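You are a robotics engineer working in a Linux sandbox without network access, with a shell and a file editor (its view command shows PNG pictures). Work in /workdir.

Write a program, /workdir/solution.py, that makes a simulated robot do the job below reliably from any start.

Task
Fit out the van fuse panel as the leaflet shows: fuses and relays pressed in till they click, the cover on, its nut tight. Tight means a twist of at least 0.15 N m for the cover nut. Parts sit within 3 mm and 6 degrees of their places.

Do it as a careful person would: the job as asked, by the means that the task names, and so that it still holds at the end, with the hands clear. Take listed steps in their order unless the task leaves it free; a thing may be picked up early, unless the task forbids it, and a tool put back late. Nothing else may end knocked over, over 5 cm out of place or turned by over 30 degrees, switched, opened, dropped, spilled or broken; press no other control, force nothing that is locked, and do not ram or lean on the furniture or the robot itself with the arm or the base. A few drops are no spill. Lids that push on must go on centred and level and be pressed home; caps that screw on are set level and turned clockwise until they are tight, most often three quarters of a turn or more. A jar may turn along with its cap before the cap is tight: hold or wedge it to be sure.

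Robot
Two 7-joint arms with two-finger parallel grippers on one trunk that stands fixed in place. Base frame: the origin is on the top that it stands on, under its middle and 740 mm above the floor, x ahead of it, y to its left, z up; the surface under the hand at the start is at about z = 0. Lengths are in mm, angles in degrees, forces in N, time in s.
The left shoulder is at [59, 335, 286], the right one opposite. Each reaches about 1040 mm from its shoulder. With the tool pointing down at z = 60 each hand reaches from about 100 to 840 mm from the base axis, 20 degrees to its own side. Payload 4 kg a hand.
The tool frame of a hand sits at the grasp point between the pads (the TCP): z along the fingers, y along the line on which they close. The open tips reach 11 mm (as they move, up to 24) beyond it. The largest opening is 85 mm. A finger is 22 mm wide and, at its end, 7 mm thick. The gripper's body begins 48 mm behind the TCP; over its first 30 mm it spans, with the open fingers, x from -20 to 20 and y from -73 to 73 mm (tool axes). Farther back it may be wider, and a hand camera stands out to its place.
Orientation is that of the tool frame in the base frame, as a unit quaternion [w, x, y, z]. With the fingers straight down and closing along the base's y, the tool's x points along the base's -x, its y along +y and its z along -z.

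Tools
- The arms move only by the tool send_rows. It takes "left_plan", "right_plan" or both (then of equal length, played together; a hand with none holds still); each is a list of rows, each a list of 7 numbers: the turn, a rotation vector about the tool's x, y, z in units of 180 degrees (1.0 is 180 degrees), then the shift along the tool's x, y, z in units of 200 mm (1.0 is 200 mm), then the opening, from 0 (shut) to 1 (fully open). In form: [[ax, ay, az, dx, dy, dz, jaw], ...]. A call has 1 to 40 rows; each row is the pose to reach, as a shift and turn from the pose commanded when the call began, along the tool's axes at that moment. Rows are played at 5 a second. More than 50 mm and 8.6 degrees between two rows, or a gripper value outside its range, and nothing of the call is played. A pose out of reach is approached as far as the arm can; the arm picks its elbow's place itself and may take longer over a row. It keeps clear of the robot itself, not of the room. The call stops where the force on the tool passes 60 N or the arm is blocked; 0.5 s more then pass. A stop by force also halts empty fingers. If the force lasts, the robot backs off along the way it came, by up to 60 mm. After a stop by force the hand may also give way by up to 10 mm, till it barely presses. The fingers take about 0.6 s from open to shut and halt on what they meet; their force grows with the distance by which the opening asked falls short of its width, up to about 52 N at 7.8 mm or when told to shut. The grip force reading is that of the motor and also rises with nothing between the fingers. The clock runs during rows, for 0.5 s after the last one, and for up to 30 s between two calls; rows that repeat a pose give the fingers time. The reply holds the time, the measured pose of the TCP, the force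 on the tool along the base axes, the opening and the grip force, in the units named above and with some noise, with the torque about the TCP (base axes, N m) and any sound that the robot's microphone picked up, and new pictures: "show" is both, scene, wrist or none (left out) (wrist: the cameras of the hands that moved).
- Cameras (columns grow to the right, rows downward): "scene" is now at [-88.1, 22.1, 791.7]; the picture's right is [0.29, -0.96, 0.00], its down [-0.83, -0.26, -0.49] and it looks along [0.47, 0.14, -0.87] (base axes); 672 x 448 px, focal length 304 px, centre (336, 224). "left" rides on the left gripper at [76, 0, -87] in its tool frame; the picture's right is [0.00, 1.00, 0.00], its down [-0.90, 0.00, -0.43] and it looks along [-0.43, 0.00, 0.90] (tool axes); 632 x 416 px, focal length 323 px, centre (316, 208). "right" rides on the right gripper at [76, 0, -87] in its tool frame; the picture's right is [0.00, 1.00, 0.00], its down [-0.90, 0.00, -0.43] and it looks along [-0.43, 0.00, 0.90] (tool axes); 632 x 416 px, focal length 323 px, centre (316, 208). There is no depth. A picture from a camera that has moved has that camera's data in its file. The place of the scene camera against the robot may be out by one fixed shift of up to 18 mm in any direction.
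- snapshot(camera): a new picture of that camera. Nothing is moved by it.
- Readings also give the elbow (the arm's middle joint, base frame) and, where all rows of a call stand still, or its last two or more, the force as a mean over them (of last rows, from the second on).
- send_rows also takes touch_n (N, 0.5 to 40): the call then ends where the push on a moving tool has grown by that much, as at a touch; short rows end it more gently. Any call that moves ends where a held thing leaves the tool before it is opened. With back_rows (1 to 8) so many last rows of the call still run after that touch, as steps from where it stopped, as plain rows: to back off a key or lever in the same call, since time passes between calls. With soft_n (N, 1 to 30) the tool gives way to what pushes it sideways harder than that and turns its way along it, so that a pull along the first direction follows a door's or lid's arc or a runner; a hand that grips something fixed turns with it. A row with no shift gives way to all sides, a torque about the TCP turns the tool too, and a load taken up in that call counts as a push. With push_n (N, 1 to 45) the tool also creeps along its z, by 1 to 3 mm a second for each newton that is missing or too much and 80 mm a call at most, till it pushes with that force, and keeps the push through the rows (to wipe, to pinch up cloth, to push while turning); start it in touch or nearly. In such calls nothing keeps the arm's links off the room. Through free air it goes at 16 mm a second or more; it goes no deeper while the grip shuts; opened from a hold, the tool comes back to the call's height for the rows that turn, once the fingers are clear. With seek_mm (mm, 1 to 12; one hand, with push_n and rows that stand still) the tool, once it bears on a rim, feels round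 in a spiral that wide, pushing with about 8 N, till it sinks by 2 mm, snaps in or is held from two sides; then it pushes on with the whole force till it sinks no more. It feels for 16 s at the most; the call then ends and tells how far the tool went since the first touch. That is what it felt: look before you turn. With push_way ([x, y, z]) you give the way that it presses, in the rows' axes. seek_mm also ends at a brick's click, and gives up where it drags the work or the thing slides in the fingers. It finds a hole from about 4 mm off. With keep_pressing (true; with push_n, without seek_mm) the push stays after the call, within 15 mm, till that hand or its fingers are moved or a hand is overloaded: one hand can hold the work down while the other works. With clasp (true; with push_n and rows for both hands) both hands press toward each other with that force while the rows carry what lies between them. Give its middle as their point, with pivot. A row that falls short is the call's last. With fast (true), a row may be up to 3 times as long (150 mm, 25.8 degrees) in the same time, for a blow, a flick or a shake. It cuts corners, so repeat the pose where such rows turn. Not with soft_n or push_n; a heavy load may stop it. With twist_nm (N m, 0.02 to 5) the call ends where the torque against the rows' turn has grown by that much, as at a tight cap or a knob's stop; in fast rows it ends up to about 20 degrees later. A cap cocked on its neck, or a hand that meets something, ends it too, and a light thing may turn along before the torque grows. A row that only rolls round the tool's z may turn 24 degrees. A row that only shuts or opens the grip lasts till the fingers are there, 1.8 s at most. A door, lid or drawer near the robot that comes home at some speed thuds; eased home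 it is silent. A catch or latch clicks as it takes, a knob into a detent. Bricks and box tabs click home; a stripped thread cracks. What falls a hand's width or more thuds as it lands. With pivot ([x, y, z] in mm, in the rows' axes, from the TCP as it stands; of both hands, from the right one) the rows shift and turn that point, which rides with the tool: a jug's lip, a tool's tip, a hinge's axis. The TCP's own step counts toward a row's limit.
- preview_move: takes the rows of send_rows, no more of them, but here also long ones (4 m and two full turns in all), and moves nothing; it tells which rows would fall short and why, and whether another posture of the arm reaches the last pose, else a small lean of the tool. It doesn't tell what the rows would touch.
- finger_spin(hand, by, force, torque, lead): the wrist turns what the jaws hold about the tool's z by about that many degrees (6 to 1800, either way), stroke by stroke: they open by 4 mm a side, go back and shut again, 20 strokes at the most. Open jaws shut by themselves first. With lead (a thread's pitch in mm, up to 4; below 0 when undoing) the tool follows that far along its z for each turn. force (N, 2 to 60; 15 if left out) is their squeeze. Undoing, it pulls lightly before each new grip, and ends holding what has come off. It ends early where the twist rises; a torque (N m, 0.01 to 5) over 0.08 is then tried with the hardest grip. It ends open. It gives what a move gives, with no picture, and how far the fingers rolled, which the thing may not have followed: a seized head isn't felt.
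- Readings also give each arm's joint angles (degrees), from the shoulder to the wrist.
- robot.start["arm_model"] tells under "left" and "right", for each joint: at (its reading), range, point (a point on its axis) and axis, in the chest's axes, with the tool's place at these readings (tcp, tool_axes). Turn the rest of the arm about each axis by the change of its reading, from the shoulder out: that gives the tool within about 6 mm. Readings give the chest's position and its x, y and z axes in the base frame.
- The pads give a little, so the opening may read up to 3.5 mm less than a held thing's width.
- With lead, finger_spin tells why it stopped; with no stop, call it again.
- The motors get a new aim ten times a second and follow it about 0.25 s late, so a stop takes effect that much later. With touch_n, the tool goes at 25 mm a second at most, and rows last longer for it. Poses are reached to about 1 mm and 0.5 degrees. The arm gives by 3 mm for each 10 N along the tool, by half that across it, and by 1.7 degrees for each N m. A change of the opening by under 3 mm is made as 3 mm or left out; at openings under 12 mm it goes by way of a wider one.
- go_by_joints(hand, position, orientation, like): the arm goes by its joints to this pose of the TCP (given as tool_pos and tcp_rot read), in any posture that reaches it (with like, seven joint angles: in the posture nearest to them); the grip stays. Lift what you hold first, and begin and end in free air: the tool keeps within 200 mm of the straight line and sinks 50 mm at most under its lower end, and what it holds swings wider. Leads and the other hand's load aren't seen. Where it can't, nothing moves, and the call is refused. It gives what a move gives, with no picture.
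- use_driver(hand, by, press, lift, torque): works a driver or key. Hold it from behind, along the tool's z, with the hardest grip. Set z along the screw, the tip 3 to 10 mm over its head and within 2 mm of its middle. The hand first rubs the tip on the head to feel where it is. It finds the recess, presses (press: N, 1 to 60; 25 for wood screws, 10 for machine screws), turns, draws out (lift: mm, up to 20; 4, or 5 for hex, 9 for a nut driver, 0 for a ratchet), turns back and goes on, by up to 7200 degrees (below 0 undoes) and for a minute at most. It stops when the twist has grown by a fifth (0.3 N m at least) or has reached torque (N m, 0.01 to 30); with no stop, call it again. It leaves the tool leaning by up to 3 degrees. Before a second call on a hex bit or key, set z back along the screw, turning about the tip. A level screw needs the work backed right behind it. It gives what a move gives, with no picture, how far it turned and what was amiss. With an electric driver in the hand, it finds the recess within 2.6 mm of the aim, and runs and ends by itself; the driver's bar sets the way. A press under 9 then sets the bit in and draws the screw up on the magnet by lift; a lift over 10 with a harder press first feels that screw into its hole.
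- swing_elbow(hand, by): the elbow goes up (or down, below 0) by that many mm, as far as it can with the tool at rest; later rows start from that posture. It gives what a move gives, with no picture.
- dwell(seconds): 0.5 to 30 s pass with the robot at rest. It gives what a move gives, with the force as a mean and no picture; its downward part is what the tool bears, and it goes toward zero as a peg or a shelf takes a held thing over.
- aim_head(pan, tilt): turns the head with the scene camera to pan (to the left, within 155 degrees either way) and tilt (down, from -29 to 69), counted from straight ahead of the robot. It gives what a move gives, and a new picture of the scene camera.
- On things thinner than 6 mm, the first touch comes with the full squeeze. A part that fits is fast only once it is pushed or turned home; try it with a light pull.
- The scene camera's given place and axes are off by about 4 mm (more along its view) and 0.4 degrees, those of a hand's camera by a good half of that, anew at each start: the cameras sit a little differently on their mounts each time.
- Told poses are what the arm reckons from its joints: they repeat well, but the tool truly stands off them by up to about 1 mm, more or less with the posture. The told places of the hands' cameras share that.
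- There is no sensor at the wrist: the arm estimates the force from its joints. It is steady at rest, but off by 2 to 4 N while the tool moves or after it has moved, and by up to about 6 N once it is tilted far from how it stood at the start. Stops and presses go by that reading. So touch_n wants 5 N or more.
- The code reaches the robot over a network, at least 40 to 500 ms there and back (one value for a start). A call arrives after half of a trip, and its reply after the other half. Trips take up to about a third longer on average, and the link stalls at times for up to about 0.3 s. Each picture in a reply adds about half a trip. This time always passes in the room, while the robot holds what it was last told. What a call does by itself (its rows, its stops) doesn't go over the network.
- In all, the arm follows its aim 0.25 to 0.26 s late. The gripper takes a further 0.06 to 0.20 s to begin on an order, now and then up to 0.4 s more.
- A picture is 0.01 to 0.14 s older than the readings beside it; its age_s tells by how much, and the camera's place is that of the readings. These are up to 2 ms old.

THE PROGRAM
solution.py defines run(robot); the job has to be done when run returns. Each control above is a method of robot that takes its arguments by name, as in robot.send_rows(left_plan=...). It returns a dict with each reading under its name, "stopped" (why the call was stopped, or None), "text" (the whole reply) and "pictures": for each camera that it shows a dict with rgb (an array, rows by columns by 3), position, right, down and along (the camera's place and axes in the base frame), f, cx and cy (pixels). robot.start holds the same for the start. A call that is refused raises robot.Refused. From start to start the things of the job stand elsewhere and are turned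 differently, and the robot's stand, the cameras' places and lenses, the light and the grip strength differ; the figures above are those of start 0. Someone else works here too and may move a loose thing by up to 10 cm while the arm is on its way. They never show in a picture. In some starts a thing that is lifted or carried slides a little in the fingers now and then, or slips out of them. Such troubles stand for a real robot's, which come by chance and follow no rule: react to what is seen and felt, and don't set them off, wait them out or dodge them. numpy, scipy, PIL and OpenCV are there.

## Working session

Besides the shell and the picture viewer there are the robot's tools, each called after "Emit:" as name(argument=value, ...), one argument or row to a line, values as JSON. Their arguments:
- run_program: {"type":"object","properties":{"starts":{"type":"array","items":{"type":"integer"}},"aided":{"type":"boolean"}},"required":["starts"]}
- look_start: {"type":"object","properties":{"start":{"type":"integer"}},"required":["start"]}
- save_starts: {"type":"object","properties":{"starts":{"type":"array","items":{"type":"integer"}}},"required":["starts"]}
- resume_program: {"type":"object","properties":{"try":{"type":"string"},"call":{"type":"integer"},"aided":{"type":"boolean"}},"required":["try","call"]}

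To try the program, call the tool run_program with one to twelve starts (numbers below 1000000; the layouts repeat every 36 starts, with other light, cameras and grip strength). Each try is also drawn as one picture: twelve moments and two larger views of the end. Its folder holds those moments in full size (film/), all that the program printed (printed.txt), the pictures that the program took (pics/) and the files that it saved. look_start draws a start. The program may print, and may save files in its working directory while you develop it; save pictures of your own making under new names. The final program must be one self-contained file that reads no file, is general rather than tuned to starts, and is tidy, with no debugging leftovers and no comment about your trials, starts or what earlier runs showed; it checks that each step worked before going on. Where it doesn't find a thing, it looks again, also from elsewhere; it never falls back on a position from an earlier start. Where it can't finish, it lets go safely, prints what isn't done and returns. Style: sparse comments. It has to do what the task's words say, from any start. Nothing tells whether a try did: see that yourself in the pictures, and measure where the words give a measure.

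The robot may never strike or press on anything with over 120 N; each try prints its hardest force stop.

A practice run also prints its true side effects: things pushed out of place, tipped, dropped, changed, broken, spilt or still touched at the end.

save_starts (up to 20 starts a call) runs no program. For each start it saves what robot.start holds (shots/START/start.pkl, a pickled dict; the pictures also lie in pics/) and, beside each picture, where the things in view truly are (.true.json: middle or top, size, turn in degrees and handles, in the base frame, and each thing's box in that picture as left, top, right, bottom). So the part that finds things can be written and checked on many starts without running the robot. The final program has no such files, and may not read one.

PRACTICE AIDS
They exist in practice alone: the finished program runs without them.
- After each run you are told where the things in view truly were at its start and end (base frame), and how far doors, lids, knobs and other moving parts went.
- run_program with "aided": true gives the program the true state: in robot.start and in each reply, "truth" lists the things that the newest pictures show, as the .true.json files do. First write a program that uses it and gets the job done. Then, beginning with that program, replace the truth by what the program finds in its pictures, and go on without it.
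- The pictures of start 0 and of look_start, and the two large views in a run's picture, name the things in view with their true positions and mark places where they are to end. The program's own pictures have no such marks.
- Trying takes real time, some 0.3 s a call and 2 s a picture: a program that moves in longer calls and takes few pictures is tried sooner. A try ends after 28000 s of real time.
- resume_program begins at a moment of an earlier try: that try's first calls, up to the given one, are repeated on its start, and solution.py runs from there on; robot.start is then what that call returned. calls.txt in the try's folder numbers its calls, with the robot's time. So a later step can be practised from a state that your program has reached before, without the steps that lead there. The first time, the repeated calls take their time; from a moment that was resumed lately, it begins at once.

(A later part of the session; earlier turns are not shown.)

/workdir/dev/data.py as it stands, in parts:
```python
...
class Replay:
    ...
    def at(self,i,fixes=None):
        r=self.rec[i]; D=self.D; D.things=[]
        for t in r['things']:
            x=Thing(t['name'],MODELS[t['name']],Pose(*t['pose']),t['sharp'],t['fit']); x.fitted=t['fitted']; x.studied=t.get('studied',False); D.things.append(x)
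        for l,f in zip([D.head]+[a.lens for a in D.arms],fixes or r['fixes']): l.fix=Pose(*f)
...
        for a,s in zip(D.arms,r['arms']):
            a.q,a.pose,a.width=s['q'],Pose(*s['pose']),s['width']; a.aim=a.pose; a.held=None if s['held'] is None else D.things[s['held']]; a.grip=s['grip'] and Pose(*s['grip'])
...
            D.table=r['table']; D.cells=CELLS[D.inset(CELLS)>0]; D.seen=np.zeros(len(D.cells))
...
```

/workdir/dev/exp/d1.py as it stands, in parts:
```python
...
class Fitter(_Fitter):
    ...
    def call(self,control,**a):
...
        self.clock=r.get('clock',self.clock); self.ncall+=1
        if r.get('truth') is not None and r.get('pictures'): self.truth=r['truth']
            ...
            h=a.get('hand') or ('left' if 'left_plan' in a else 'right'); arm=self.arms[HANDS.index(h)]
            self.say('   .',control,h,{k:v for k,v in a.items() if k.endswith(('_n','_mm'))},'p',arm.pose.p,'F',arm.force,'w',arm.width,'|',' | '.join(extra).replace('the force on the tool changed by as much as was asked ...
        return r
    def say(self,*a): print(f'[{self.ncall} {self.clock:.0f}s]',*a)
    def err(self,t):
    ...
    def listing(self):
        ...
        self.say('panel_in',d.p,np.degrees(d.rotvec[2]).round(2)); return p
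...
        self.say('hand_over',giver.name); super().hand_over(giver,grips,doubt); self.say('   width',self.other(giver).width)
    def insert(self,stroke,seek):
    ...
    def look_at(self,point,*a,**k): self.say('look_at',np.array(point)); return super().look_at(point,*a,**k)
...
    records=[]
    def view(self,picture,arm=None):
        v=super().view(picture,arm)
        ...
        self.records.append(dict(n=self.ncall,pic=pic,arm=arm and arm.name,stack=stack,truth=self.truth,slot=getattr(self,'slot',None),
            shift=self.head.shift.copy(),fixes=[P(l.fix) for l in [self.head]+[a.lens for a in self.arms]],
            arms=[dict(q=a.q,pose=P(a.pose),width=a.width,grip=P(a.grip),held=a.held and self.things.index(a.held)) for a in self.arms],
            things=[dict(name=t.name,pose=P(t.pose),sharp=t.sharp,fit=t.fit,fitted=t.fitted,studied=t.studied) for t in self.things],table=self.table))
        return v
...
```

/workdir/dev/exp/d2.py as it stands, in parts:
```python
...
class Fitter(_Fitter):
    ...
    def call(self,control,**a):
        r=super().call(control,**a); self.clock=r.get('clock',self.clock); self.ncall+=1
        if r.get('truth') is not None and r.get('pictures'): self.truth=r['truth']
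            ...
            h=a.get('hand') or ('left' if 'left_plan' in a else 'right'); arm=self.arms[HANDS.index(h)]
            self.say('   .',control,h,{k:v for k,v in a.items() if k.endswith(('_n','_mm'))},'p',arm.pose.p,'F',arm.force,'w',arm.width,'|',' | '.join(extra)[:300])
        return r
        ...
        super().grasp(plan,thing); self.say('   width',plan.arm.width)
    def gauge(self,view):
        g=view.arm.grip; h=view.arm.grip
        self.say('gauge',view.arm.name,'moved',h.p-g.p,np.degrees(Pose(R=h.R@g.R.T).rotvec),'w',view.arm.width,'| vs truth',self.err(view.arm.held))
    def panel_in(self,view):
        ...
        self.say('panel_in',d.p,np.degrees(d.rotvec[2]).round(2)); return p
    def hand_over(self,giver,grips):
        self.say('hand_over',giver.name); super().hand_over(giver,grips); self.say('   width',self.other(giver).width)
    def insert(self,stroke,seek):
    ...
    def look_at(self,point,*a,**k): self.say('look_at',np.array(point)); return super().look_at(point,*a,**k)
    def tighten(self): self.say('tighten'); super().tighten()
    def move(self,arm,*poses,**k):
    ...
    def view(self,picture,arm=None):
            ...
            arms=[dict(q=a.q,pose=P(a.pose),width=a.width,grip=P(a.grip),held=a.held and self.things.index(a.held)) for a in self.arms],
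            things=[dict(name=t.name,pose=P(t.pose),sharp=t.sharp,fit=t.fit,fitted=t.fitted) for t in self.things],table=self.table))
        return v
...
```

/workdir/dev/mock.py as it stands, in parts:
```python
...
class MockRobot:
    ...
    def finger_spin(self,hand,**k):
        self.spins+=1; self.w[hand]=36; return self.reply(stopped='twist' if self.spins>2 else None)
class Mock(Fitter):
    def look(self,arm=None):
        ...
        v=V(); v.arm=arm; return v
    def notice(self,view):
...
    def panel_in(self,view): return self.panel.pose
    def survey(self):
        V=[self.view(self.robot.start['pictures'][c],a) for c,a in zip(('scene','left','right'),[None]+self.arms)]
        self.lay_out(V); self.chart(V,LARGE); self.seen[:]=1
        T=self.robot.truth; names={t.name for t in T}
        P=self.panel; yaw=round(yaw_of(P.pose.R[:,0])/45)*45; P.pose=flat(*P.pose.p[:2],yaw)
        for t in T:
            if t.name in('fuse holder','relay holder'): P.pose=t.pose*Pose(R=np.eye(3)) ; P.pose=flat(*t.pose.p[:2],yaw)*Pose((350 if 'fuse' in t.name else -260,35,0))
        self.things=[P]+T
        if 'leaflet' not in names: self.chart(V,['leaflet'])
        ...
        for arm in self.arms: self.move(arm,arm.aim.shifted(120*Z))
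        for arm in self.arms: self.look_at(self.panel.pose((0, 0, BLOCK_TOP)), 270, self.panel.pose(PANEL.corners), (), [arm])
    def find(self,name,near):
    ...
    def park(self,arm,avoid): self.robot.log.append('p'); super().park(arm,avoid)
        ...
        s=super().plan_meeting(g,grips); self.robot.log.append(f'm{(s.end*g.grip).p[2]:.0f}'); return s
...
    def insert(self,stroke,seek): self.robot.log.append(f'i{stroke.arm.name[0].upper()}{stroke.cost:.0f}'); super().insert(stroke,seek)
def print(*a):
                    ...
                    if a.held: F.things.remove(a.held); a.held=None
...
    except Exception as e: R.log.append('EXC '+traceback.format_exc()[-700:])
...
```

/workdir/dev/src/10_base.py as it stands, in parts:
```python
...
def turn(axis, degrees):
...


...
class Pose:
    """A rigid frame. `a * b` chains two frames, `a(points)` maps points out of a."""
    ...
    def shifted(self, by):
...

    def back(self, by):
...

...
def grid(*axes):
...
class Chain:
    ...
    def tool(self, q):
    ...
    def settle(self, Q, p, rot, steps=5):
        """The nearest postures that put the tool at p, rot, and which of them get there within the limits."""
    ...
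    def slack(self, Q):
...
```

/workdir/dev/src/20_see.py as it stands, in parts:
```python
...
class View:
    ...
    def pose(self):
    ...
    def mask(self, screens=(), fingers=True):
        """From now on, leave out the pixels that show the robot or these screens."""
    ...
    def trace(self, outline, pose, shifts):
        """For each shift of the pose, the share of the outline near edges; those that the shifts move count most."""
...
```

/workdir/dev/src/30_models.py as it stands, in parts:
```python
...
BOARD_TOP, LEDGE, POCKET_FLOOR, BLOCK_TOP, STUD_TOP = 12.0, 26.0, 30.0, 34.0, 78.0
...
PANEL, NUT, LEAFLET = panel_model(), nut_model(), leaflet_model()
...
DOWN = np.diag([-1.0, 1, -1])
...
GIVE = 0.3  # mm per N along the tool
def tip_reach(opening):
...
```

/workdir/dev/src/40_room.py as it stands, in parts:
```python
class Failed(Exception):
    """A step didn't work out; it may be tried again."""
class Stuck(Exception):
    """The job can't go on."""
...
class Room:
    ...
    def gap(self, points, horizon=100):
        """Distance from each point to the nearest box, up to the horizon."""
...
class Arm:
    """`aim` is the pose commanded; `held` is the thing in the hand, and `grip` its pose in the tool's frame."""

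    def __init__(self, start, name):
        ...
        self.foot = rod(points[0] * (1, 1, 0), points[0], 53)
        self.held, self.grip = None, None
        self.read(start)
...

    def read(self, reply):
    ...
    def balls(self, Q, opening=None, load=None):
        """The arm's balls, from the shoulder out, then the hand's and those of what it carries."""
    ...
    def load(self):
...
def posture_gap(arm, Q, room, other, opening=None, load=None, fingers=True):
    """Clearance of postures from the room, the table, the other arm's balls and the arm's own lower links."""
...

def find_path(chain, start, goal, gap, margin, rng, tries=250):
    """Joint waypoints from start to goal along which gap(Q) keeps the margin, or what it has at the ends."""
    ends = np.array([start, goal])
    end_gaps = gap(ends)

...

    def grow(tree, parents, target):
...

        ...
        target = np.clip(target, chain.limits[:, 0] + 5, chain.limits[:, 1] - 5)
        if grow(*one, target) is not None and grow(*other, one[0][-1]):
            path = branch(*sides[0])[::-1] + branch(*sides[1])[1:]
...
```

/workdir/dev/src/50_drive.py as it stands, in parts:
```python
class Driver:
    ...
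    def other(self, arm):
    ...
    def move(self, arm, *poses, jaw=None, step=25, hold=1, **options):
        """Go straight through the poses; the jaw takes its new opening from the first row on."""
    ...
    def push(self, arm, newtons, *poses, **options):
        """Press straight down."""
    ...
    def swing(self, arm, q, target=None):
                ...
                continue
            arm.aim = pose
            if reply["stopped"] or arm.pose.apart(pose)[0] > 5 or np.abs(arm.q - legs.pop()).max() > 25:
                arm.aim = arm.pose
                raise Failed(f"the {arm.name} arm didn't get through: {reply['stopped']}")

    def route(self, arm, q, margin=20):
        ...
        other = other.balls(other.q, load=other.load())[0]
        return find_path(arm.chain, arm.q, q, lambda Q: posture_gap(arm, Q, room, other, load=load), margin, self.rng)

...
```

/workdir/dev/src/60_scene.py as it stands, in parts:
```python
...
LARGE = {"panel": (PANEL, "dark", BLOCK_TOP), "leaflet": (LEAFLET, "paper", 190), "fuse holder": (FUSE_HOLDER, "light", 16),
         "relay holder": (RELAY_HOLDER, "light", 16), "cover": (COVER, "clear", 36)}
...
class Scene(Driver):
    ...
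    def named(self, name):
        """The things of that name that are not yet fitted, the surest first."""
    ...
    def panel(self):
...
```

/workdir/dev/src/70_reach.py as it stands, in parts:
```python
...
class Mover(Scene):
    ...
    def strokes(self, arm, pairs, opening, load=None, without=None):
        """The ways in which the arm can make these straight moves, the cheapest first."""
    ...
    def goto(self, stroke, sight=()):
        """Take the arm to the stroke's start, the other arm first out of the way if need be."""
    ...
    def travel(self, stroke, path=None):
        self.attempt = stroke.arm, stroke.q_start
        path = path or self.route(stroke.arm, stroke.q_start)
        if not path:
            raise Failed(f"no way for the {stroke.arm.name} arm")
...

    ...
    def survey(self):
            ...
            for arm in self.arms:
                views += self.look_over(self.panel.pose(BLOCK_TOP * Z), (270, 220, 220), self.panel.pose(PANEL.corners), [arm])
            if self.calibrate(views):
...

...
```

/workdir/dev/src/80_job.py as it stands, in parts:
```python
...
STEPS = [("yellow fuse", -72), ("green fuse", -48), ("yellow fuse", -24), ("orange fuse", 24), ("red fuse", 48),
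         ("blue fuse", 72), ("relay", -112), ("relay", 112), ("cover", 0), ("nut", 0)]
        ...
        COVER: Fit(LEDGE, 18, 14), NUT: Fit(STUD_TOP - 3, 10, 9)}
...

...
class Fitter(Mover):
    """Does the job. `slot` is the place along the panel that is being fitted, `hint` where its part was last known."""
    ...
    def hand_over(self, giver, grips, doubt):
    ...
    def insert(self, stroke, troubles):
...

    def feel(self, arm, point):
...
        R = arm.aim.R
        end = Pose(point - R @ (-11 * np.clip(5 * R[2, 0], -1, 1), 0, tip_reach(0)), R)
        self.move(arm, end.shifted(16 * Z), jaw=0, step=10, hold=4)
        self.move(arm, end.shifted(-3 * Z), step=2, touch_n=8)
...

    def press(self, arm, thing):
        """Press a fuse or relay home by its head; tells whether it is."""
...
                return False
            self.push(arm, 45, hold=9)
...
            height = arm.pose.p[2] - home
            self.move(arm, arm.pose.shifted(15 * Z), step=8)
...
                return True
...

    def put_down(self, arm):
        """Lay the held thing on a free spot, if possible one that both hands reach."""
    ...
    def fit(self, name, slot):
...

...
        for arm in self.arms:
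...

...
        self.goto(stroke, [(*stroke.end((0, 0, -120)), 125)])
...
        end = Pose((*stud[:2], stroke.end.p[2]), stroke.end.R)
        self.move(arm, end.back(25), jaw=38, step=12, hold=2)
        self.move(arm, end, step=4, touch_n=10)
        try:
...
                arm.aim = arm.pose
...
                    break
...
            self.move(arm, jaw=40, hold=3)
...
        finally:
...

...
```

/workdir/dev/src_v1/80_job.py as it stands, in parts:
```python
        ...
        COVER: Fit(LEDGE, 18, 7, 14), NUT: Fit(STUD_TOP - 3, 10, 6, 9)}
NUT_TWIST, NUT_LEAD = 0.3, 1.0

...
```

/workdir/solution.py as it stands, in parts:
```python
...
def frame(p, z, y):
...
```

```bash
cd /workdir/dev/src; python3 - <<'E'
f='80_job.py'
s=open(f).read()
a=s.index('    def feel(self'); b=s.index('    def put_down(self')
s=s[:a]+'''    def feel(self, arm, point):
        """Come down on the point with the shut fingers until they touch; gives the tool's height for the point itself."""
        R = arm.aim.R
        end = Pose(point - R @ (-11 * np.clip(5 * R[2, 0], -1, 1), 0, tip_reach(0)), R)
        self.move(arm, end.shifted(16 * Z), jaw=0, step=10, hold=4)
        self.move(arm, end.shifted(-3 * Z), step=2, touch_n=8)
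        return end.p[2]

    def press(self, arm, thing):
        """Press a fuse or relay home by its head; tells whether it is."""
        for more in (0, 0, 9):
            home = self.feel(arm, thing.pose(thing.model.body.half * Z))
            if arm.pose.p[2] < home - 2:
                return False
            self.push(arm, 45, hold=9)
            if more and not self.snapped:
                self.move(arm, arm.aim.shifted(-GIVE * more * Z), step=1, hold=3)
            height = arm.pose.p[2] - home
            self.move(arm, arm.pose.shifted(15 * Z), step=8)
            if self.snapped:
                return True
        return abs(height) < 1

'''+s[b:]
a=s.index('    def tighten(self')
s=s[:a]+'''    def plan_turning(self, nut):
        """The best stroke down to the nut, with the angle by which the hand can roll from there for its index."""
        ends = [Pose(nut.pose.p + (tip_reach(NUT_WIDTH) - 3) * Z, turn(Z, yaw) @ DOWN) for yaw in range(0, 360, 30)]
        room, options = self.room(nut), []
        for arm in self.arms:
            found = self.strokes(arm, [(end.back(70), end) for end in ends], 40, None, nut)
            Q, R, good, sweeps = np.array([s.q_end for s in found]), np.array([s.end.R for s in found]), True, 0
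            for angle in range(15, 166, 15) if found else ():
                Q, reached = arm.chain.settle(Q, ends[0].p, R @ turn(Z, angle), 3)
                good &= reached & (arm.chain.slack(Q) > 8) & (posture_gap(arm, Q, room, None, 40, fingers=False) > 8)
                sweeps += 15 * good
            options += [s._replace(cost=s.cost - sweeps[k], index=int(sweeps[k]) - 15) for k, s in enumerate(found)]
        options = [stroke for stroke in options if stroke.index >= 30]
        if not options:
            raise Failed("no hand can turn the nut")
        return min(options, key=lambda s: s.cost)

    def tighten(self, nut):
        stroke = self.plan_turning(nut)
        arm, sweep = stroke.arm, stroke.index
        self.goto(stroke, [(*stroke.end((0, 0, -120)), 125)])
        stud = self.panel_in(self.look(arm))(STUD_TOP * Z)
        end = Pose((*stud[:2], stroke.end.p[2]), stroke.end.R)
        self.move(arm, end.back(25), jaw=38, step=12, hold=2)
        self.move(arm, end, step=4, touch_n=10)
        try:
            for turned in range(0, 3600, sweep):
                self.move(arm, end.back(-min(NUT_LEAD * turned / 360, 5)), jaw=38)
                stop = self.call("finger_spin", hand=arm.name, by=sweep, force=20, torque=NUT_TWIST, lead=NUT_LEAD)["stopped"]
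                arm.aim = arm.pose
                if stop or arm.width < NUT_WIDTH:
                    break
            if arm.width < NUT_WIDTH - 3:
                self.things.remove(nut)
                self.seen[:], self.refuted = 0, []
                raise Failed("the nut has come off")
            self.move(arm, jaw=40, hold=3)
            self.move(arm, arm.aim.shifted(25 * Z), step=12)
            if "twist" not in (stop or "") or self.feel(arm, stud) + 2 < arm.pose.p[2]:
                raise Failed("the nut isn't tight on the cover")
        finally:
            self.move(arm, arm.pose.shifted(60 * Z), step=12)

    def secure(self):
        for _ in range(4):
            if not any(thing.name == "nut" and thing.fitted for thing in self.things):
                self.fit("nut", 0)
            try:
                return self.tighten(next(thing for thing in self.things if thing.name == "nut" and thing.fitted))
            except Failed as trouble:
                print(f"{trouble}; trying again")
                self.misses.append(self.attempt)
        raise Stuck("the nut couldn't be tightened")

    def retire(self):
        """Let go of whatever is held and take the hands clear."""
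        for arm in self.arms:
            for _ in range(4):
                try:
                    if arm.held:
                        self.put_down(arm)
                    self.park(arm, np.array([(*self.panel.pose.p, 200)]))
                    break
                except Failed as trouble:
                    print(trouble)
                    self.misses.append(self.attempt)


def run(robot):
    fitter = Fitter(robot)
    left = [f"{name} at {slot} mm" if slot else name for name, slot in STEPS] + ["tightening the nut"]
    try:
        fitter.survey()
        for step in STEPS:
            fitter.fit(*step)
            left.pop(0)
        fitter.secure()
        left.pop(0)
    except (Failed, Stuck) as trouble:
        print(trouble)
    if fitter.named("panel"):
        fitter.retire()
    print("Not done: " + ", ".join(left) if left else "The panel is fitted out.")
'''
s=s.replace('NUT_TWIST, NUT_LEAD = 0.3, 1.0','NUT_WIDTH, NUT_TWIST, NUT_LEAD = 24.4, 0.3, 1.0')
open(f,'w').write(s)

# dev helpers
f='../mock.py'
s=open(f).read()
s=s.replace("def gauge(self,view): pass","def gauge(self,view,doubt): pass")
s=s.replace("    def notice(self,view): pass","    def notice(self,view):\n        for t in self.things: t.sure=True")
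s=s.replace("self.panel.pose(PANEL.corners), [arm])","self.panel.pose(PANEL.corners), (), [arm])")
s=s.replace("F.tighten(); F.retire()","F.secure(); F.retire()")
s=s.replace("    def insert(self,stroke,seek)","    def plan_turning(self,nut):\n        s=super().plan_turning(nut); self.robot.log.append(f'sweep{s.index}'); return s\n    def feel(self,arm,point):\n        return super().feel(arm,point)\n    def insert(self,stroke,seek)")
s=s.replace("self.spins+=1; return","self.spins+=1; self.w[hand]=36; return")
open(f,'w').write(s)
f='../exp/d1.py'
s=open(f).read()
s=s.replace('''    def gauge(self,view):
        g=view.arm.grip; super().gauge(view); h=view.arm.grip
        self.say('gauge',view.arm.name,'moved',h.p-g.p,np.degrees(Pose(R=h.R@g.R.T).rotvec),'w',view.arm.width,'| vs truth',self.err(view.arm.held))''','''    def gauge(self,view,doubt):
        a=view.arm; g=a.grip; view.mask(fingers=False)
        sc=view.trace(a.held.model.outline,view.tool*g,grid(*[np.linspace(-0.8,0.8,5)]*2)@view.tool.R.T[::2]).max()
        super().gauge(view,doubt); h=a.grip
        self.say('gauge',a.name,f'score {sc:.2f}',*(('SLID',h.p-g.p,np.degrees(Pose(R=h.R@g.R.T).rotvec)) if h is not g else ()),'w',a.width,'| vs truth',self.err(a.held))
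    def study(self,name,point):
        self.say('STUDY',name,point); super().study(name,point)
        for t in self.named(name): self.say('      ',t.name,t.pose.p,f'up {t.pose.R[2].round(2)} sharp {t.sharp:.2f} fit {t.fit:.2f} studied {t.studied}',self.err(t))
    def press(self,arm,thing): self.say('PRESS'); return super().press(arm,thing)
    def scan(self): self.say('SCAN'); super().scan(); self.listing()''')
s=s.replace("def hand_over(self,giver,grips):","def hand_over(self,giver,grips,doubt):").replace("super().hand_over(giver,grips)","super().hand_over(giver,grips,doubt)")
s=s.replace("def tighten(self): self.say('tighten'); super().tighten()","def tighten(self,nut): self.say('tighten'); super().tighten(nut)")
s=s.replace("        r=super().call(control,**a); self.clock","""        try: r=super().call(control,**a)
        except Failed as e:
            self.say('REFUSED',e,{k:np.round(v,1) for k,v in a.items() if k in('like','position')},[x.q for x in self.arms]); raise
        self.clock""")
s=s.replace("fixes=[P(l.fix)","shift=self.head.shift.copy(),fixes=[P(l.fix)").replace("fitted=t.fitted)","fitted=t.fitted,studied=t.studied)")
s=s.replace("' | '.join(extra)[:300])","' | '.join(extra).replace('the force on the tool changed by as much as was asked; the commanded pose now lies on the row\\'s line, as far along as the tool got','touch')[:300])")
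open(f,'w').write(s)
f='../data.py'
s=open(f).read()
s=s.replace("x.fitted=t['fitted'];","x.fitted=t['fitted']; x.studied=t.get('studied',False);")
s=s.replace("        for a,s in zip(D.arms,r['arms']):","        D.head.shift=r.get('shift',np.zeros(3))\n        for a,s in zip(D.arms,r['arms']):")
s=s.replace("if r['table'] is not None and D.table is None:","if r['table'] is not None and D.cells is None and i>5:")
open(f,'w').write(s)
E
cd ..; export OMP_NUM_THREADS=1 OPENBLAS_NUM_THREADS=1; (python3 mock.py 'range(0,36,2)' > /tmp/m0.txt 2>&1 &) ; timeout 570 python3 mock.py 'range(1,36,2)' > /tmp/m1.txt 2>&1; cat /tmp/m0.txt /tmp/m1.txt | sort -n | cut -c1-520
```

```text
0 cpu 28s sim 453s calls 258 pics 31 p p | yel L28/t0/w14 m150 p iR27 p | gre L24/t0/w14 m150 p iR23 p | yel L32/t15/w14 m150 p iR23 p | ora L22/t0/w14 m150 p iR23 p | red L21/t0/w14 m150 p iR22 p | blu L21/t0/w14 m150 iR13 p | rel R24/t0/w14 m150 iL15 | rel R41/t0/w14 m150 iL65 | cov L0/t0/w14 iL43 | nut L0/t0/w14 iL34 sweep150 p p p
1 cpu 18s sim 405s calls 227 pics 28 p p | yel R28/t0/w14 m150 iL17 | gre R24/t0/w14 m150 p iL16 p | yel STUCK(hidden) | ora p R30/t0/w14 m150 iL21 p | red p R29/t0/w14 m150 iL20 p | blu p R30/t0/w14 m150 iL21 p | rel L38/t15/w14 m150 iR20 p | rel R49/t15/w14 m150 iL31 p | cov L0/t0/w14 iL12 | nut p R44/t30/w14 iR23 sweep150 p p p
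2 cpu 26s sim 425s calls 240 pics 31 p p | yel L29/t0/w14 m150 p iR29 p | gre p L30/t0/w14 m150 iR28 p | yel p L30/t0/w14 m150 iR28 p | ora p L47/t15/w14 m150 iR36 p | red p L29/t0/w14 m150 iR19 | blu L33/t0/w14 m150 p iR47 p | rel R37/t15/w14 m150 iL8 | rel R67/t30/w14 m150 iL65 p | cov L0/t0/w14 iL46 | nut L0/t0/w14 iL30 sweep150 p p p
3 cpu 16s sim 339s calls 195 pics 25 p | yel p L51/t30/w14 m150 iR21 p | gre p L37/t15/w14 m150 iR17 p | yel STUCK(hidden) | ora L29/t0/w14 m150 p iR33 p | red R28/t0/w14 m150 iL17 p | blu p R27/t0/w14 m150 iL22 p | rel L31/t0/w14 m150 iR16 p | rel STUCK(hidden) | cov p L0/t0/w14 iL11 | nut p R0/t0/w14 iR12 sweep150 p p
4 cpu 26s sim 445s calls 252 pics 31 p p | yel p L29/t0/w14 m150 iR28 p | gre p L28/t0/w14 m150 iR24 p | yel p L27/t0/w14 m150 iR21 p | ora p L27/t0/w14 m150 iR21 p | red L31/t15/w14 m150 p iR17 | blu L21/t0/w14 m150 iR16 | rel p R23/t0/w14 m150 iL12 | rel p R59/t0/w14 m150 iL69 p | cov L0/t0/w14 iL40 | nut L0/t0/w14 iL46 sweep150 p p p
5 cpu 34s sim 462s calls 263 pics 33 p p | yel L25/t0/w14 m150 iR16 p | gre R38/t15/w14 m150 iL15 p | yel L37/t15/w14 m150 iR15 p | ora L27/t0/w14 m150 p iR20 p | red R26/t0/w14 m150 iL17 p | blu p R27/t0/w14 m150 iL15 | rel p L24/t0/w14 m150 iR11 | rel p R53/t30/w14 m150 p <no way for the right arm; trying again> m150 p <no way for the right arm; trying again> m150 p <no way for the right arm; trying again> PUT R42/t15/w14 m150 p <no way for the right arm; trying again> m150 p <no way for the right arm; trying aga
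6 cpu 20s sim 425s calls 248 pics 31 p | yel L35/t0/w14 m150 p iR40 | gre p R27/t0/w14 m150 iL16 | yel p R48/t30/w14 m150 iL13 | ora p R27/t0/w14 m150 iL23 p | red p R27/t0/w14 m150 iL22 p | blu p R31/t0/w14 m150 iL23 p | rel R26/t0/w14 m150 iL9 | rel R31/t0/w14 m150 iL23 | cov p L0/t0/w14 iL9 | nut L0/t0/w14 iL10 sweep150 p p
7 cpu 20s sim 430s calls 249 pics 31 p | yel L25/t0/w14 m150 p iR13 p | gre L34/t15/w14 m150 p iR9 p | yel R25/t0/w14 m150 iL12 p | ora L28/t0/w14 m150 iR13 | red p R27/t0/w14 m150 iL13 | blu L27/t0/w14 m150 p iR17 | rel R24/t0/w14 m150 iL17 p | rel R29/t0/w14 m150 p iL26 | cov L0/t0/w14 iL7 p | nut p R0/t0/w14 iR12 sweep150 p p
8 cpu 18s sim 413s calls 238 pics 31 SHORT left slack -6 p | yel R29/t0/w14 m150 iL20 p | gre p R25/t0/w14 m150 iL20 p | yel L56/t15/w14 m150 iR63 p | ora R26/t0/w14 m150 iL16 | red p R38/t15/w14 m150 iL19 p | blu L116/t0/w6 m150 iR87 | rel R33/t0/w14 m150 iL12 | rel R60/t30/w14 m150 p iL25 p | cov L0/t0/w14 iL4 | nut L0/t0/w14 iL8 sweep150 p p
9 cpu 30s sim 448s calls 256 pics 31 p p | yel R32/t0/w14 m150 iL27 | gre L29/t0/w14 m150 iR23 p | yel L22/t0/w14 m150 p iR24 p | ora L22/t0/w14 m150 p iR23 p | red L42/t30/w14 m150 p iR23 p | blu L37/t0/w14 m150 iR13 | rel R23/t0/w14 m150 iL8 | rel L25/t0/w14 m150 iR22 p | cov R0/t0/w14 iR15 p | nut R0/t0/w14 iR4 sweep150 p p
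10 cpu 19s sim 442s calls 251 pics 31 p | yel R25/t0/w14 m150 iL16 | gre p R26/t0/w14 m150 iL17 | yel p R28/t0/w14 m150 iL17 p | ora p R30/t0/w14 m150 iL19 p | red p R61/t30/w14 m150 iL50 | blu p R31/t0/w14 m150 iL22 p | rel L38/t15/w14 m150 iR18 | rel R51/t30/w14 m150 iL24 | cov p R0/t0/w14 iR42 | nut R0/t0/w14 iR41 sweep150 p p p
11 cpu 18s sim 402s calls 220 pics 28 SHORT left slack -4 p | yel R38/t15/w14 m150 iL20 p | gre p R27/t0/w14 m150 iL21 | yel p R31/t0/w14 m150 iL21 | ora p R31/t0/w14 m150 iL24 p | red p R31/t0/w14 m150 iL23 | blu p R32/t0/w14 m150 iL26 p | rel p L57/t15/w14 m150 iR41 p | rel STUCK(hidden) | cov R10/t15/w14 iR62 | nut L0/t0/w14 iL9 p sweep150 p p
12 cpu 26s sim 441s calls 254 pics 31 p p | yel L27/t0/w14 m150 iR22 p | gre L24/t0/w14 m150 p iR21 p | yel L43/t30/w14 m150 p iR21 p | ora L22/t0/w14 m150 p iR17 p | red L23/t0/w14 m150 p iR15 | blu p R56/t15/w14 m150 iL61 | rel p R23/t0/w14 m150 iL9 | rel R41/t0/w14 m150 iL62 | cov L0/t0/w14 iL37 | nut L0/t0/w14 iL36 sweep150 p p p
13 cpu 26s sim 453s calls 260 pics 31 p p | yel L28/t0/w14 m150 p iR26 p | gre L34/t15/w14 m150 p iR26 p | yel L22/t0/w14 m150 p iR20 p | ora L22/t0/w14 m150 p iR17 p | red L21/t0/w14 m150 p iR15 p | blu L21/t0/w14 m150 p iR23 p | rel R23/t0/w14 m150 iL9 | rel R72/t30/w14 m150 iL64 | cov p L0/t0/w14 iL39 | nut L0/t0/w14 iL35 sweep150 p p p
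14 cpu 24s sim 428s calls 247 pics 31 p p | yel L29/t0/w14 m150 p iR30 p | gre L21/t0/w14 m150 p iR21 p | yel p L53/t15/w14 m150 iR44 p | ora L35/t15/w14 m150 p iR16 p | red R54/t15/w14 m150 iL55 | blu L25/t0/w14 m150 iR14 p | rel R23/t0/w14 m150 iL10 | rel R63/t30/w14 m150 iL60 | cov p L0/t0/w14 iL37 | nut L0/t0/w14 iL38 sweep150 p p p
15 cpu 25s sim 446s calls 254 pics 31 p p | yel L39/t15/w14 m150 p iR27 p | gre L21/t0/w14 m150 p iR24 p | yel p L27/t0/w14 m150 iR24 p | ora L22/t0/w14 m150 p iR23 p | red L21/t0/w14 m150 p iR15 p | blu L21/t0/w14 m150 p iR22 p | rel R28/t0/w14 m150 iL8 | rel R62/t30/w14 m150 iL58 | cov p L0/t0/w14 iL38 | nut p R0/t0/w14 iR3 sweep150 p p
16 cpu 20s sim 427s calls 241 pics 31 SHORT left slack -11 p | yel R28/t0/w14 m150 iL14 p | gre p R28/t0/w14 m150 iL20 p | yel p R27/t0/w14 m150 iL19 p | ora p R29/t0/w14 m150 iL27 p | red p R30/t0/w14 m150 iL20 | blu p R50/t15/w14 m150 iL47 p | rel R35/t15/w14 m150 iL12 | rel R61/t30/w14 m150 iL20 p | cov L0/t0/w14 iL14 | nut p L21/t30/w14 iL6 sweep150 p p
17 cpu 22s sim 447s calls 251 pics 31 SHORT left slack -8 p | yel R28/t0/w14 m150 iL15 p | gre p R27/t0/w14 m150 iL16 p | yel p R27/t0/w14 m150 iL22 p | ora p R30/t0/w14 m150 iL29 | red p R30/t0/w14 m150 iL22 p | blu p R31/t0/w14 m150 iL23 p | rel L43/t15/w14 m150 iR15 | rel R92/t45/w14 m150 iL24 | cov p L10/t15/w14 iL16 | nut p R11/t15/w14 iR25 sweep150 p p p
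18 cpu 18s sim 436s calls 243 pics 31 SHORT left slack -6 p | yel R27/t0/w14 m150 iL19 p | gre p R28/t0/w14 m150 iL20 p | yel p R51/t30/w14 m150 iL22 p | ora p R30/t0/w14 m150 iL28 p | red p R30/t0/w14 m150 iL21 | blu p R31/t0/w14 m150 iL23 p | rel L35/t0/w14 m150 iR31 | rel R49/t15/w14 m150 iL19 p | cov p R10/t15/w14 iR41 | nut R26/t30/w14 iR23 sweep150 p p p
19 cpu 18s sim 391s calls 221 pics 28 SHORT left slack -9 p | yel R28/t0/w14 m150 iL18 | gre p R26/t0/w14 m150 iL16 p | yel p R48/t15/w14 m150 iL43 p | ora p R39/t15/w14 m150 iL18 p | red p R25/t0/w14 m150 iL16 p | blu p R52/t30/w14 m150 iL21 p | rel R35/t15/w14 m150 iL13 | rel STUCK(hidden) | cov p L0/t0/w14 iL9 | nut L0/t0/w14 iL13 sweep150 p p
20 cpu 17s sim 387s calls 216 pics 28 SHORT left slack -9 p | yel R27/t0/w14 m150 iL19 p | gre p R63/t30/w14 m150 iL18 p | yel p R30/t0/w14 m150 iL23 p | ora p R29/t0/w14 m150 iL21 | red p R30/t0/w14 m150 iL28 p | blu p R31/t0/w14 m150 iL27 | rel L28/t0/w14 m150 iR26 p | rel STUCK(hidden) | cov R10/t15/w14 iR29 | nut L10/t15/w14 iL19 p sweep150 p p
21 cpu 30s sim 445s calls 257 pics 31 p p | yel p L43/t15/w14 m150 iR27 p | gre L21/t0/w14 m150 p iR19 p | yel R58/t15/w14 m150 iL70 | ora L27/t0/w14 m150 iR16 p | red L21/t0/w14 m150 p iR14 p | blu L21/t0/w14 m150 iR14 p | rel R23/t0/w14 m150 iL9 | rel L65/t45/w14 m150 p iR21 p | cov R0/t0/w14 iR10 p | nut L0/t0/w14 iL31 p sweep150 p p p
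22 cpu 26s sim 457s calls 250 pics 32 SHORT left slack -26 p | yel L0/t0/w14 iL35 p | gre p R27/t0/w14 m150 iL21 p | yel p R27/t0/w14 m150 iL24 p | ora p R28/t0/w14 m150 iL24 p | red p R35/t0/w14 m150 iL23 p | blu p R49/t0/w14 m150 iL56 p | rel p R43/t15/w14 m150 iL11 | rel p L321/t15/w14 PUT p L57/t15/w14 m150 iR36 | cov p L10/t15/w14 iL9 | nut L10/t15/w14 iL14 p sweep150 p p p
23 cpu 21s sim 432s calls 252 pics 31 SHORT left slack -13 p | yel L40/t0/w14 m150 iR48 | gre R44/t15/w14 m150 p iL41 p | yel L77/t30/w14 m150 iR90 | ora R29/t0/w14 m150 p iL22 | red p R25/t0/w14 m150 iL23 p | blu p R46/t30/w14 m150 iL17 p | rel R35/t15/w14 m150 iL12 | rel R37/t15/w14 m150 iL18 | cov R10/t15/w14 iR39 p | nut R0/t0/w14 iR54 sweep135 p p p
24 cpu 29s sim 414s calls 229 pics 28 p | yel L30/t0/w14 m150 p iR25 p | gre p L34/t0/w14 m150 iR24 p | yel p L54/t30/w14 m150 iR29 p | ora L23/t0/w14 m150 p iR29 p | red p L28/t0/w14 m150 iR18 | blu STUCK(hidden) | rel R52/t15/w14 m150 p iL38 | rel R67/t15/w14 m150 iL33 p | cov p R0/t0/w14 iR16 | nut L10/t15/w14 iL36 p sweep150 p p p
25 cpu 22s sim 389s calls 225 pics 28 p p | yel L29/t0/w14 m150 p iR28 p | gre p L27/t0/w14 m150 iR22 p | yel STUCK(hidden) | ora L23/t0/w14 m150 p iR20 p | red L21/t0/w14 m150 p iR15 p | blu L32/t15/w14 m150 iR14 p | rel R33/t15/w14 m150 iL10 | rel R52/t15/w14 m150 iL65 | cov p L0/t0/w14 iL42 | nut L0/t0/w14 iL35 sweep150 p p p
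26 cpu 19s sim 446s calls 253 pics 31 SHORT left slack -12 p | yel R25/t0/w14 m150 iL19 p | gre L59/t0/w14 m150 iR67 p | yel R38/t0/w14 m150 iL44 p | ora p R56/t30/w14 m150 iL35 p | red p R61/t30/w14 m150 iL48 p | blu p R29/t0/w14 m150 iL19 p | rel R27/t0/w14 m150 p iL17 | rel R41/t15/w14 m150 p iL35 p | cov L0/t0/w14 iL7 | nut L0/t0/w14 iL13 sweep150 p p p
27 cpu 25s sim 387s calls 219 pics 28 p p | yel L42/t15/w14 m150 p iR22 p | gre p L28/t0/w14 m150 iR24 p | yel STUCK(hidden) | ora L23/t0/w14 m150 p iR18 p | red L21/t0/w14 m150 p iR16 | blu L21/t0/w14 m150 p iR16 p | rel p R26/t0/w14 m150 iL8 | rel L72/t15/w14 m150 p iR15 | cov p R0/t0/w14 iR9 p | nut R0/t0/w14 iR4 sweep150 p p
28 cpu 19s sim 444s calls 245 pics 31 SHORT left slack -5 p | yel R25/t0/w14 m150 iL17 p | gre p R28/t0/w14 m150 iL17 p | yel L92/t30/w14 m150 iR67 p | ora R40/t15/w14 m150 iL19 p | red p R26/t0/w14 m150 iL20 p | blu p R29/t0/w14 m150 iL20 p | rel p R41/t15/w14 m150 iL11 | rel R66/t30/w14 m150 iL25 p | cov L10/t15/w14 iL15 | nut L0/t0/w14 iL12 sweep150 p p p
29 cpu 22s sim 469s calls 270 pics 33 p p | yel L55/t30/w14 m150 p iR22 | gre L29/t0/w14 m150 iR20 | yel p R365/t15/w14 PUT p L27/t0/w14 m150 iR23 | ora L52/t0/w14 m150 iR21 | red p R39/t0/w14 m150 iL47 p | blu p R35/t0/w14 m150 iL35 p | rel L49/t30/w14 m150 iR24 p | rel R44/t15/w14 m150 iL14 p | cov L10/t15/w14 iL25 | nut L10/t15/w14 iL17 sweep150 p p p
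30 cpu 16s sim 387s calls 221 pics 28 p | yel p R28/t0/w14 m150 iL18 | gre p R26/t0/w14 m150 iL17 | yel p L62/t15/w14 m150 iR74 | ora p R31/t0/w14 m150 iL25 | red p R28/t0/w14 m150 iL21 | blu p R27/t0/w14 m150 iL22 p | rel L39/t15/w14 m150 iR14 | rel STUCK(hidden) | cov R0/t0/w14 iR48 | nut R0/t0/w14 iR40 sweep150 p p p
31 cpu 21s sim 464s calls 258 pics 31 SHORT left slack -6 p | yel R26/t0/w14 m150 iL15 | gre p R47/t0/w14 m150 iL24 p | yel p R52/t30/w14 m150 iL24 p | ora R22/t0/w14 m150 p iL24 p | red p R31/t0/w14 m150 iL24 p | blu p R32/t0/w14 m150 iL29 p | rel p R38/t15/w14 m150 iL18 p | rel R42/t15/w14 m150 iL20 | cov R10/t15/w14 iR56 p | nut p L28/t30/w14 iL5 sweep150 p p
32 cpu 18s sim 436s calls 253 pics 31 SHORT left slack -5 SHORT right slack -4 p | yel R28/t0/w14 m150 iL17 p | gre L25/t0/w14 m150 iR11 p | yel p L57/t30/w14 m150 iR41 | ora L25/t0/w14 m150 iR24 | red p L37/t15/w14 m150 iR13 | blu L55/t30/w14 m150 iR38 | rel R42/t15/w14 m150 iL21 | rel p R40/t0/w14 m150 iL27 | cov R0/t0/w14 iR8 p | nut R0/t0/w14 iR10 sweep150 p p
33 cpu 27s sim 434s calls 250 pics 31 p p | yel p L30/t0/w14 m150 iR30 p | gre p L27/t0/w14 m150 iR23 p | yel L35/t0/w14 m150 iR21 | ora p L45/t15/w14 m150 iR27 p | red R55/t15/w14 m150 iL55 | blu L49/t15/w14 m150 iR39 p | rel R46/t15/w14 m150 iL11 | rel R85/t30/w14 m150 iL69 | cov p L0/t0/w14 iL45 | nut L0/t0/w14 iL41 sweep150 p p p
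34 cpu 21s sim 453s calls 256 pics 31 SHORT left slack -4 p | yel R26/t0/w14 m150 iL16 | gre p R32/t0/w14 m150 iL23 p | yel p L87/t30/w14 m150 iR90 | ora R31/t0/w14 m150 iL27 p | red p R29/t0/w14 m150 iL24 p | blu p R36/t0/w14 m150 iL27 p | rel p R44/t15/w14 m150 iL16 | rel R57/t15/w14 m150 p iL25 p | cov L0/t0/w14 iL4 | nut L0/t0/w14 iL17 sweep150 p p p
35 cpu 25s sim 482s calls 272 pics 31 SHORT left slack -8 p | yel L53/t15/w14 m150 iR47 | gre p R29/t0/w14 m150 iL21 p | yel p R67/t15/w14 m150 iL19 p | ora p R30/t0/w14 m150 iL22 p | red p R30/t0/w14 m150 iL25 p | blu p R30/t0/w14 m150 iL23 p | rel p R38/t15/w14 m150 iL20 p | rel R47/t30/w14 m150 p iL29 p | cov L0/t0/w14 iL5 | nut L38/t15/w14 iL16 p sweep150 p p p
```

```bash
cd /workdir/dev; export OMP_NUM_THREADS=1 OPENBLAS_NUM_THREADS=1; grep "^5 " /tmp/m1.txt | cut -c300-1500; cat > m4.py <<'E'
from mock import *
import mock
class M2(Mock):
    def travel(self,stroke,path=None):
        try: super().travel(stroke,path)
        except Failed:
            a=stroke.arm; o=self.other(a); ob=o.balls(o.q)[0]
            builtins.print('fail',a.name,a.q,stroke.q_start,a.pose.p,stroke.start.p,posture_gap(a,np.array([a.q,stroke.q_start]),self.room(),ob,load=a.load()),'other',o.q,o.pose.p); raise
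s=5;R=mock.R=MockRobot(s); F=M2(R); R.F=F
F.survey()
for step in STEPS[:8]: F.fit(*step)
builtins.print([(t.name,t.pose.p) for t in F.things if t.name in LARGE])
E
python3 m4.py 2>&1 | head -20
```

```text
m; trying again> m150 p <no way for the right arm; trying again> m150 p <no way for the right arm; trying again> PUT R42/t15/w14 m150 p <no way for the right arm; trying again> m150 p <no way for the right arm; trying again> m150 iL29 | cov p L0/t0/w14 iL10 | nut p R0/t0/w14 iR14 sweep150 p p
fail right [138.4   60.75  51.35  70.28 -14.43  67.87  87.3 ] [ 89.98  44.38  71.35 115.24 -91.98  51.73   0.37] [-45.33 230.03 104.9 ] [427.53  97.1  165.27] [37. 37.] other [-64.65  40.88 -83.5   94.66  41.01  82.23 -23.49] [450. 450. 260.]
fail right [138.4   60.75  51.35  70.28 -14.43  67.87  87.3 ] [  58.56   55.26   57.14  116.67 -108.98   94.44   53.54] [-45.33 230.03 104.9 ] [435.65  87.77 156.49] [37. 37.] other [-64.65  40.88 -83.5   94.66  41.01  82.23 -23.49] [450. 450. 260.]
fail right [138.4   60.75  51.35  70.28 -14.43  67.87  87.3 ] [ 62.5   27.47  48.48 107.21 -29.54  53.44 -30.36] [-45.33 230.03 104.9 ] [ 432.51 -114.27  171.93] [37. 37.] other [-64.65  40.88 -83.5   94.66  41.01  82.23 -23.49] [450. 450. 260.]
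fail right [149.5   52.8   56.83  84.59 -32.02  74.86  60.11] [ 135.4    37.49   69.27  123.44  -30.67   17.8  -111.54] [-139.44   97.57  114.06] [224.84 102.2  164.73] [34.62 32.4 ] other [-64.65  40.88 -83.5   94.66  41.01  82.23 -23.49] [450. 450. 260.]
fail right [149.5   52.8   56.83  84.59 -32.02  74.86  60.11] [  92.12   74.36  104.08  115.07 -104.73   92.12   -6.58] [-139.44   97.57  114.06] [430.78  95.66 164.73] [34.62 37.  ] other [-64.65  40.88 -83.5   94.66  41.01  82.23 -23.49] [450. 450. 260.]
[('panel', array([300.,  55.,   0.])), ('cover', array([ 298., -140.,    0.])), ('leaflet', array([ 412., -344.,    0.])), ('fuse holder', array([650.,  90.,   0.])), ('relay holder', array([40., 90.,  0.]))]
```

```bash
cd /workdir/dev/src; python3 - <<'E'
def sub(f,a,b,n=1):
    s=open(f).read(); assert s.count(a)>=1,(f,a); open(f,'w').write(s.replace(a,b,n))
sub('40_room.py','''def find_path(chain, start, goal, gap, margin, rng, tries=250):
    """Joint waypoints from start to goal along which gap(Q) keeps the margin, or what it has at the ends."""
    ends = np.array([start, goal])''','''def find_path(arm, goal, gap, margin, rng, tries=300):
    """Joint waypoints to the goal along which gap(Q) keeps the margin, or what it has at the ends."""
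    chain, start, trail = arm.chain, arm.q, arm.trail[-8:]
    ends = np.array([start, goal])''')
sub('40_room.py','''        if grow(*one, target) is not None''','''        if trail and k > 20 and one is sides[0]:
            target = trail.pop()
        if grow(*one, target) is not None''')
sub('40_room.py','''self.held, self.grip = None, None''','''self.held, self.grip, self.trail = None, None, []''')
sub('40_room.py','''"""`aim` is the pose commanded; `held` is the thing in the hand, and `grip` its pose in the tool's frame."""''','''"""`aim` is the pose commanded, `trail` the postures so far; `grip` is the `held` thing's pose in the tool's frame."""''')
sub('50_drive.py','find_path(arm.chain, arm.q, q,','find_path(arm, q,')
sub('50_drive.py','''            arm.aim = pose
            if reply''','''            arm.aim = pose
            arm.trail.append(arm.q)
            if reply''')
sub('70_reach.py','path = path or self.route(stroke.arm, stroke.q_start)\n','path = path or self.route(stroke.arm, stroke.q_start) or self.route(stroke.arm, stroke.q_start, 9)\n')
E
cd ..; export OMP_NUM_THREADS=1 OPENBLAS_NUM_THREADS=1; python3 mock.py '[5]' | cut -c1-600; ./mk.sh d1; python3 -m pyflakes /workdir/solution.py 2>/dev/null | head
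```

```text
5 cpu 18s sim 434s calls 245 pics 31 p p | yel L25/t0/w14 m150 iR16 p | gre R38/t15/w14 m150 iL15 p | yel L37/t15/w14 m150 iR15 p | ora L27/t0/w14 m150 p iR20 p | red R26/t0/w14 m150 iL17 p | blu p R27/t0/w14 m150 iL15 | rel p L24/t0/w14 m150 iR11 | rel p R53/t30/w14 m150 iL26 | cov p L0/t0/w14 iL10 | nut p R0/t0/w14 iR14 sweep150 p p
```

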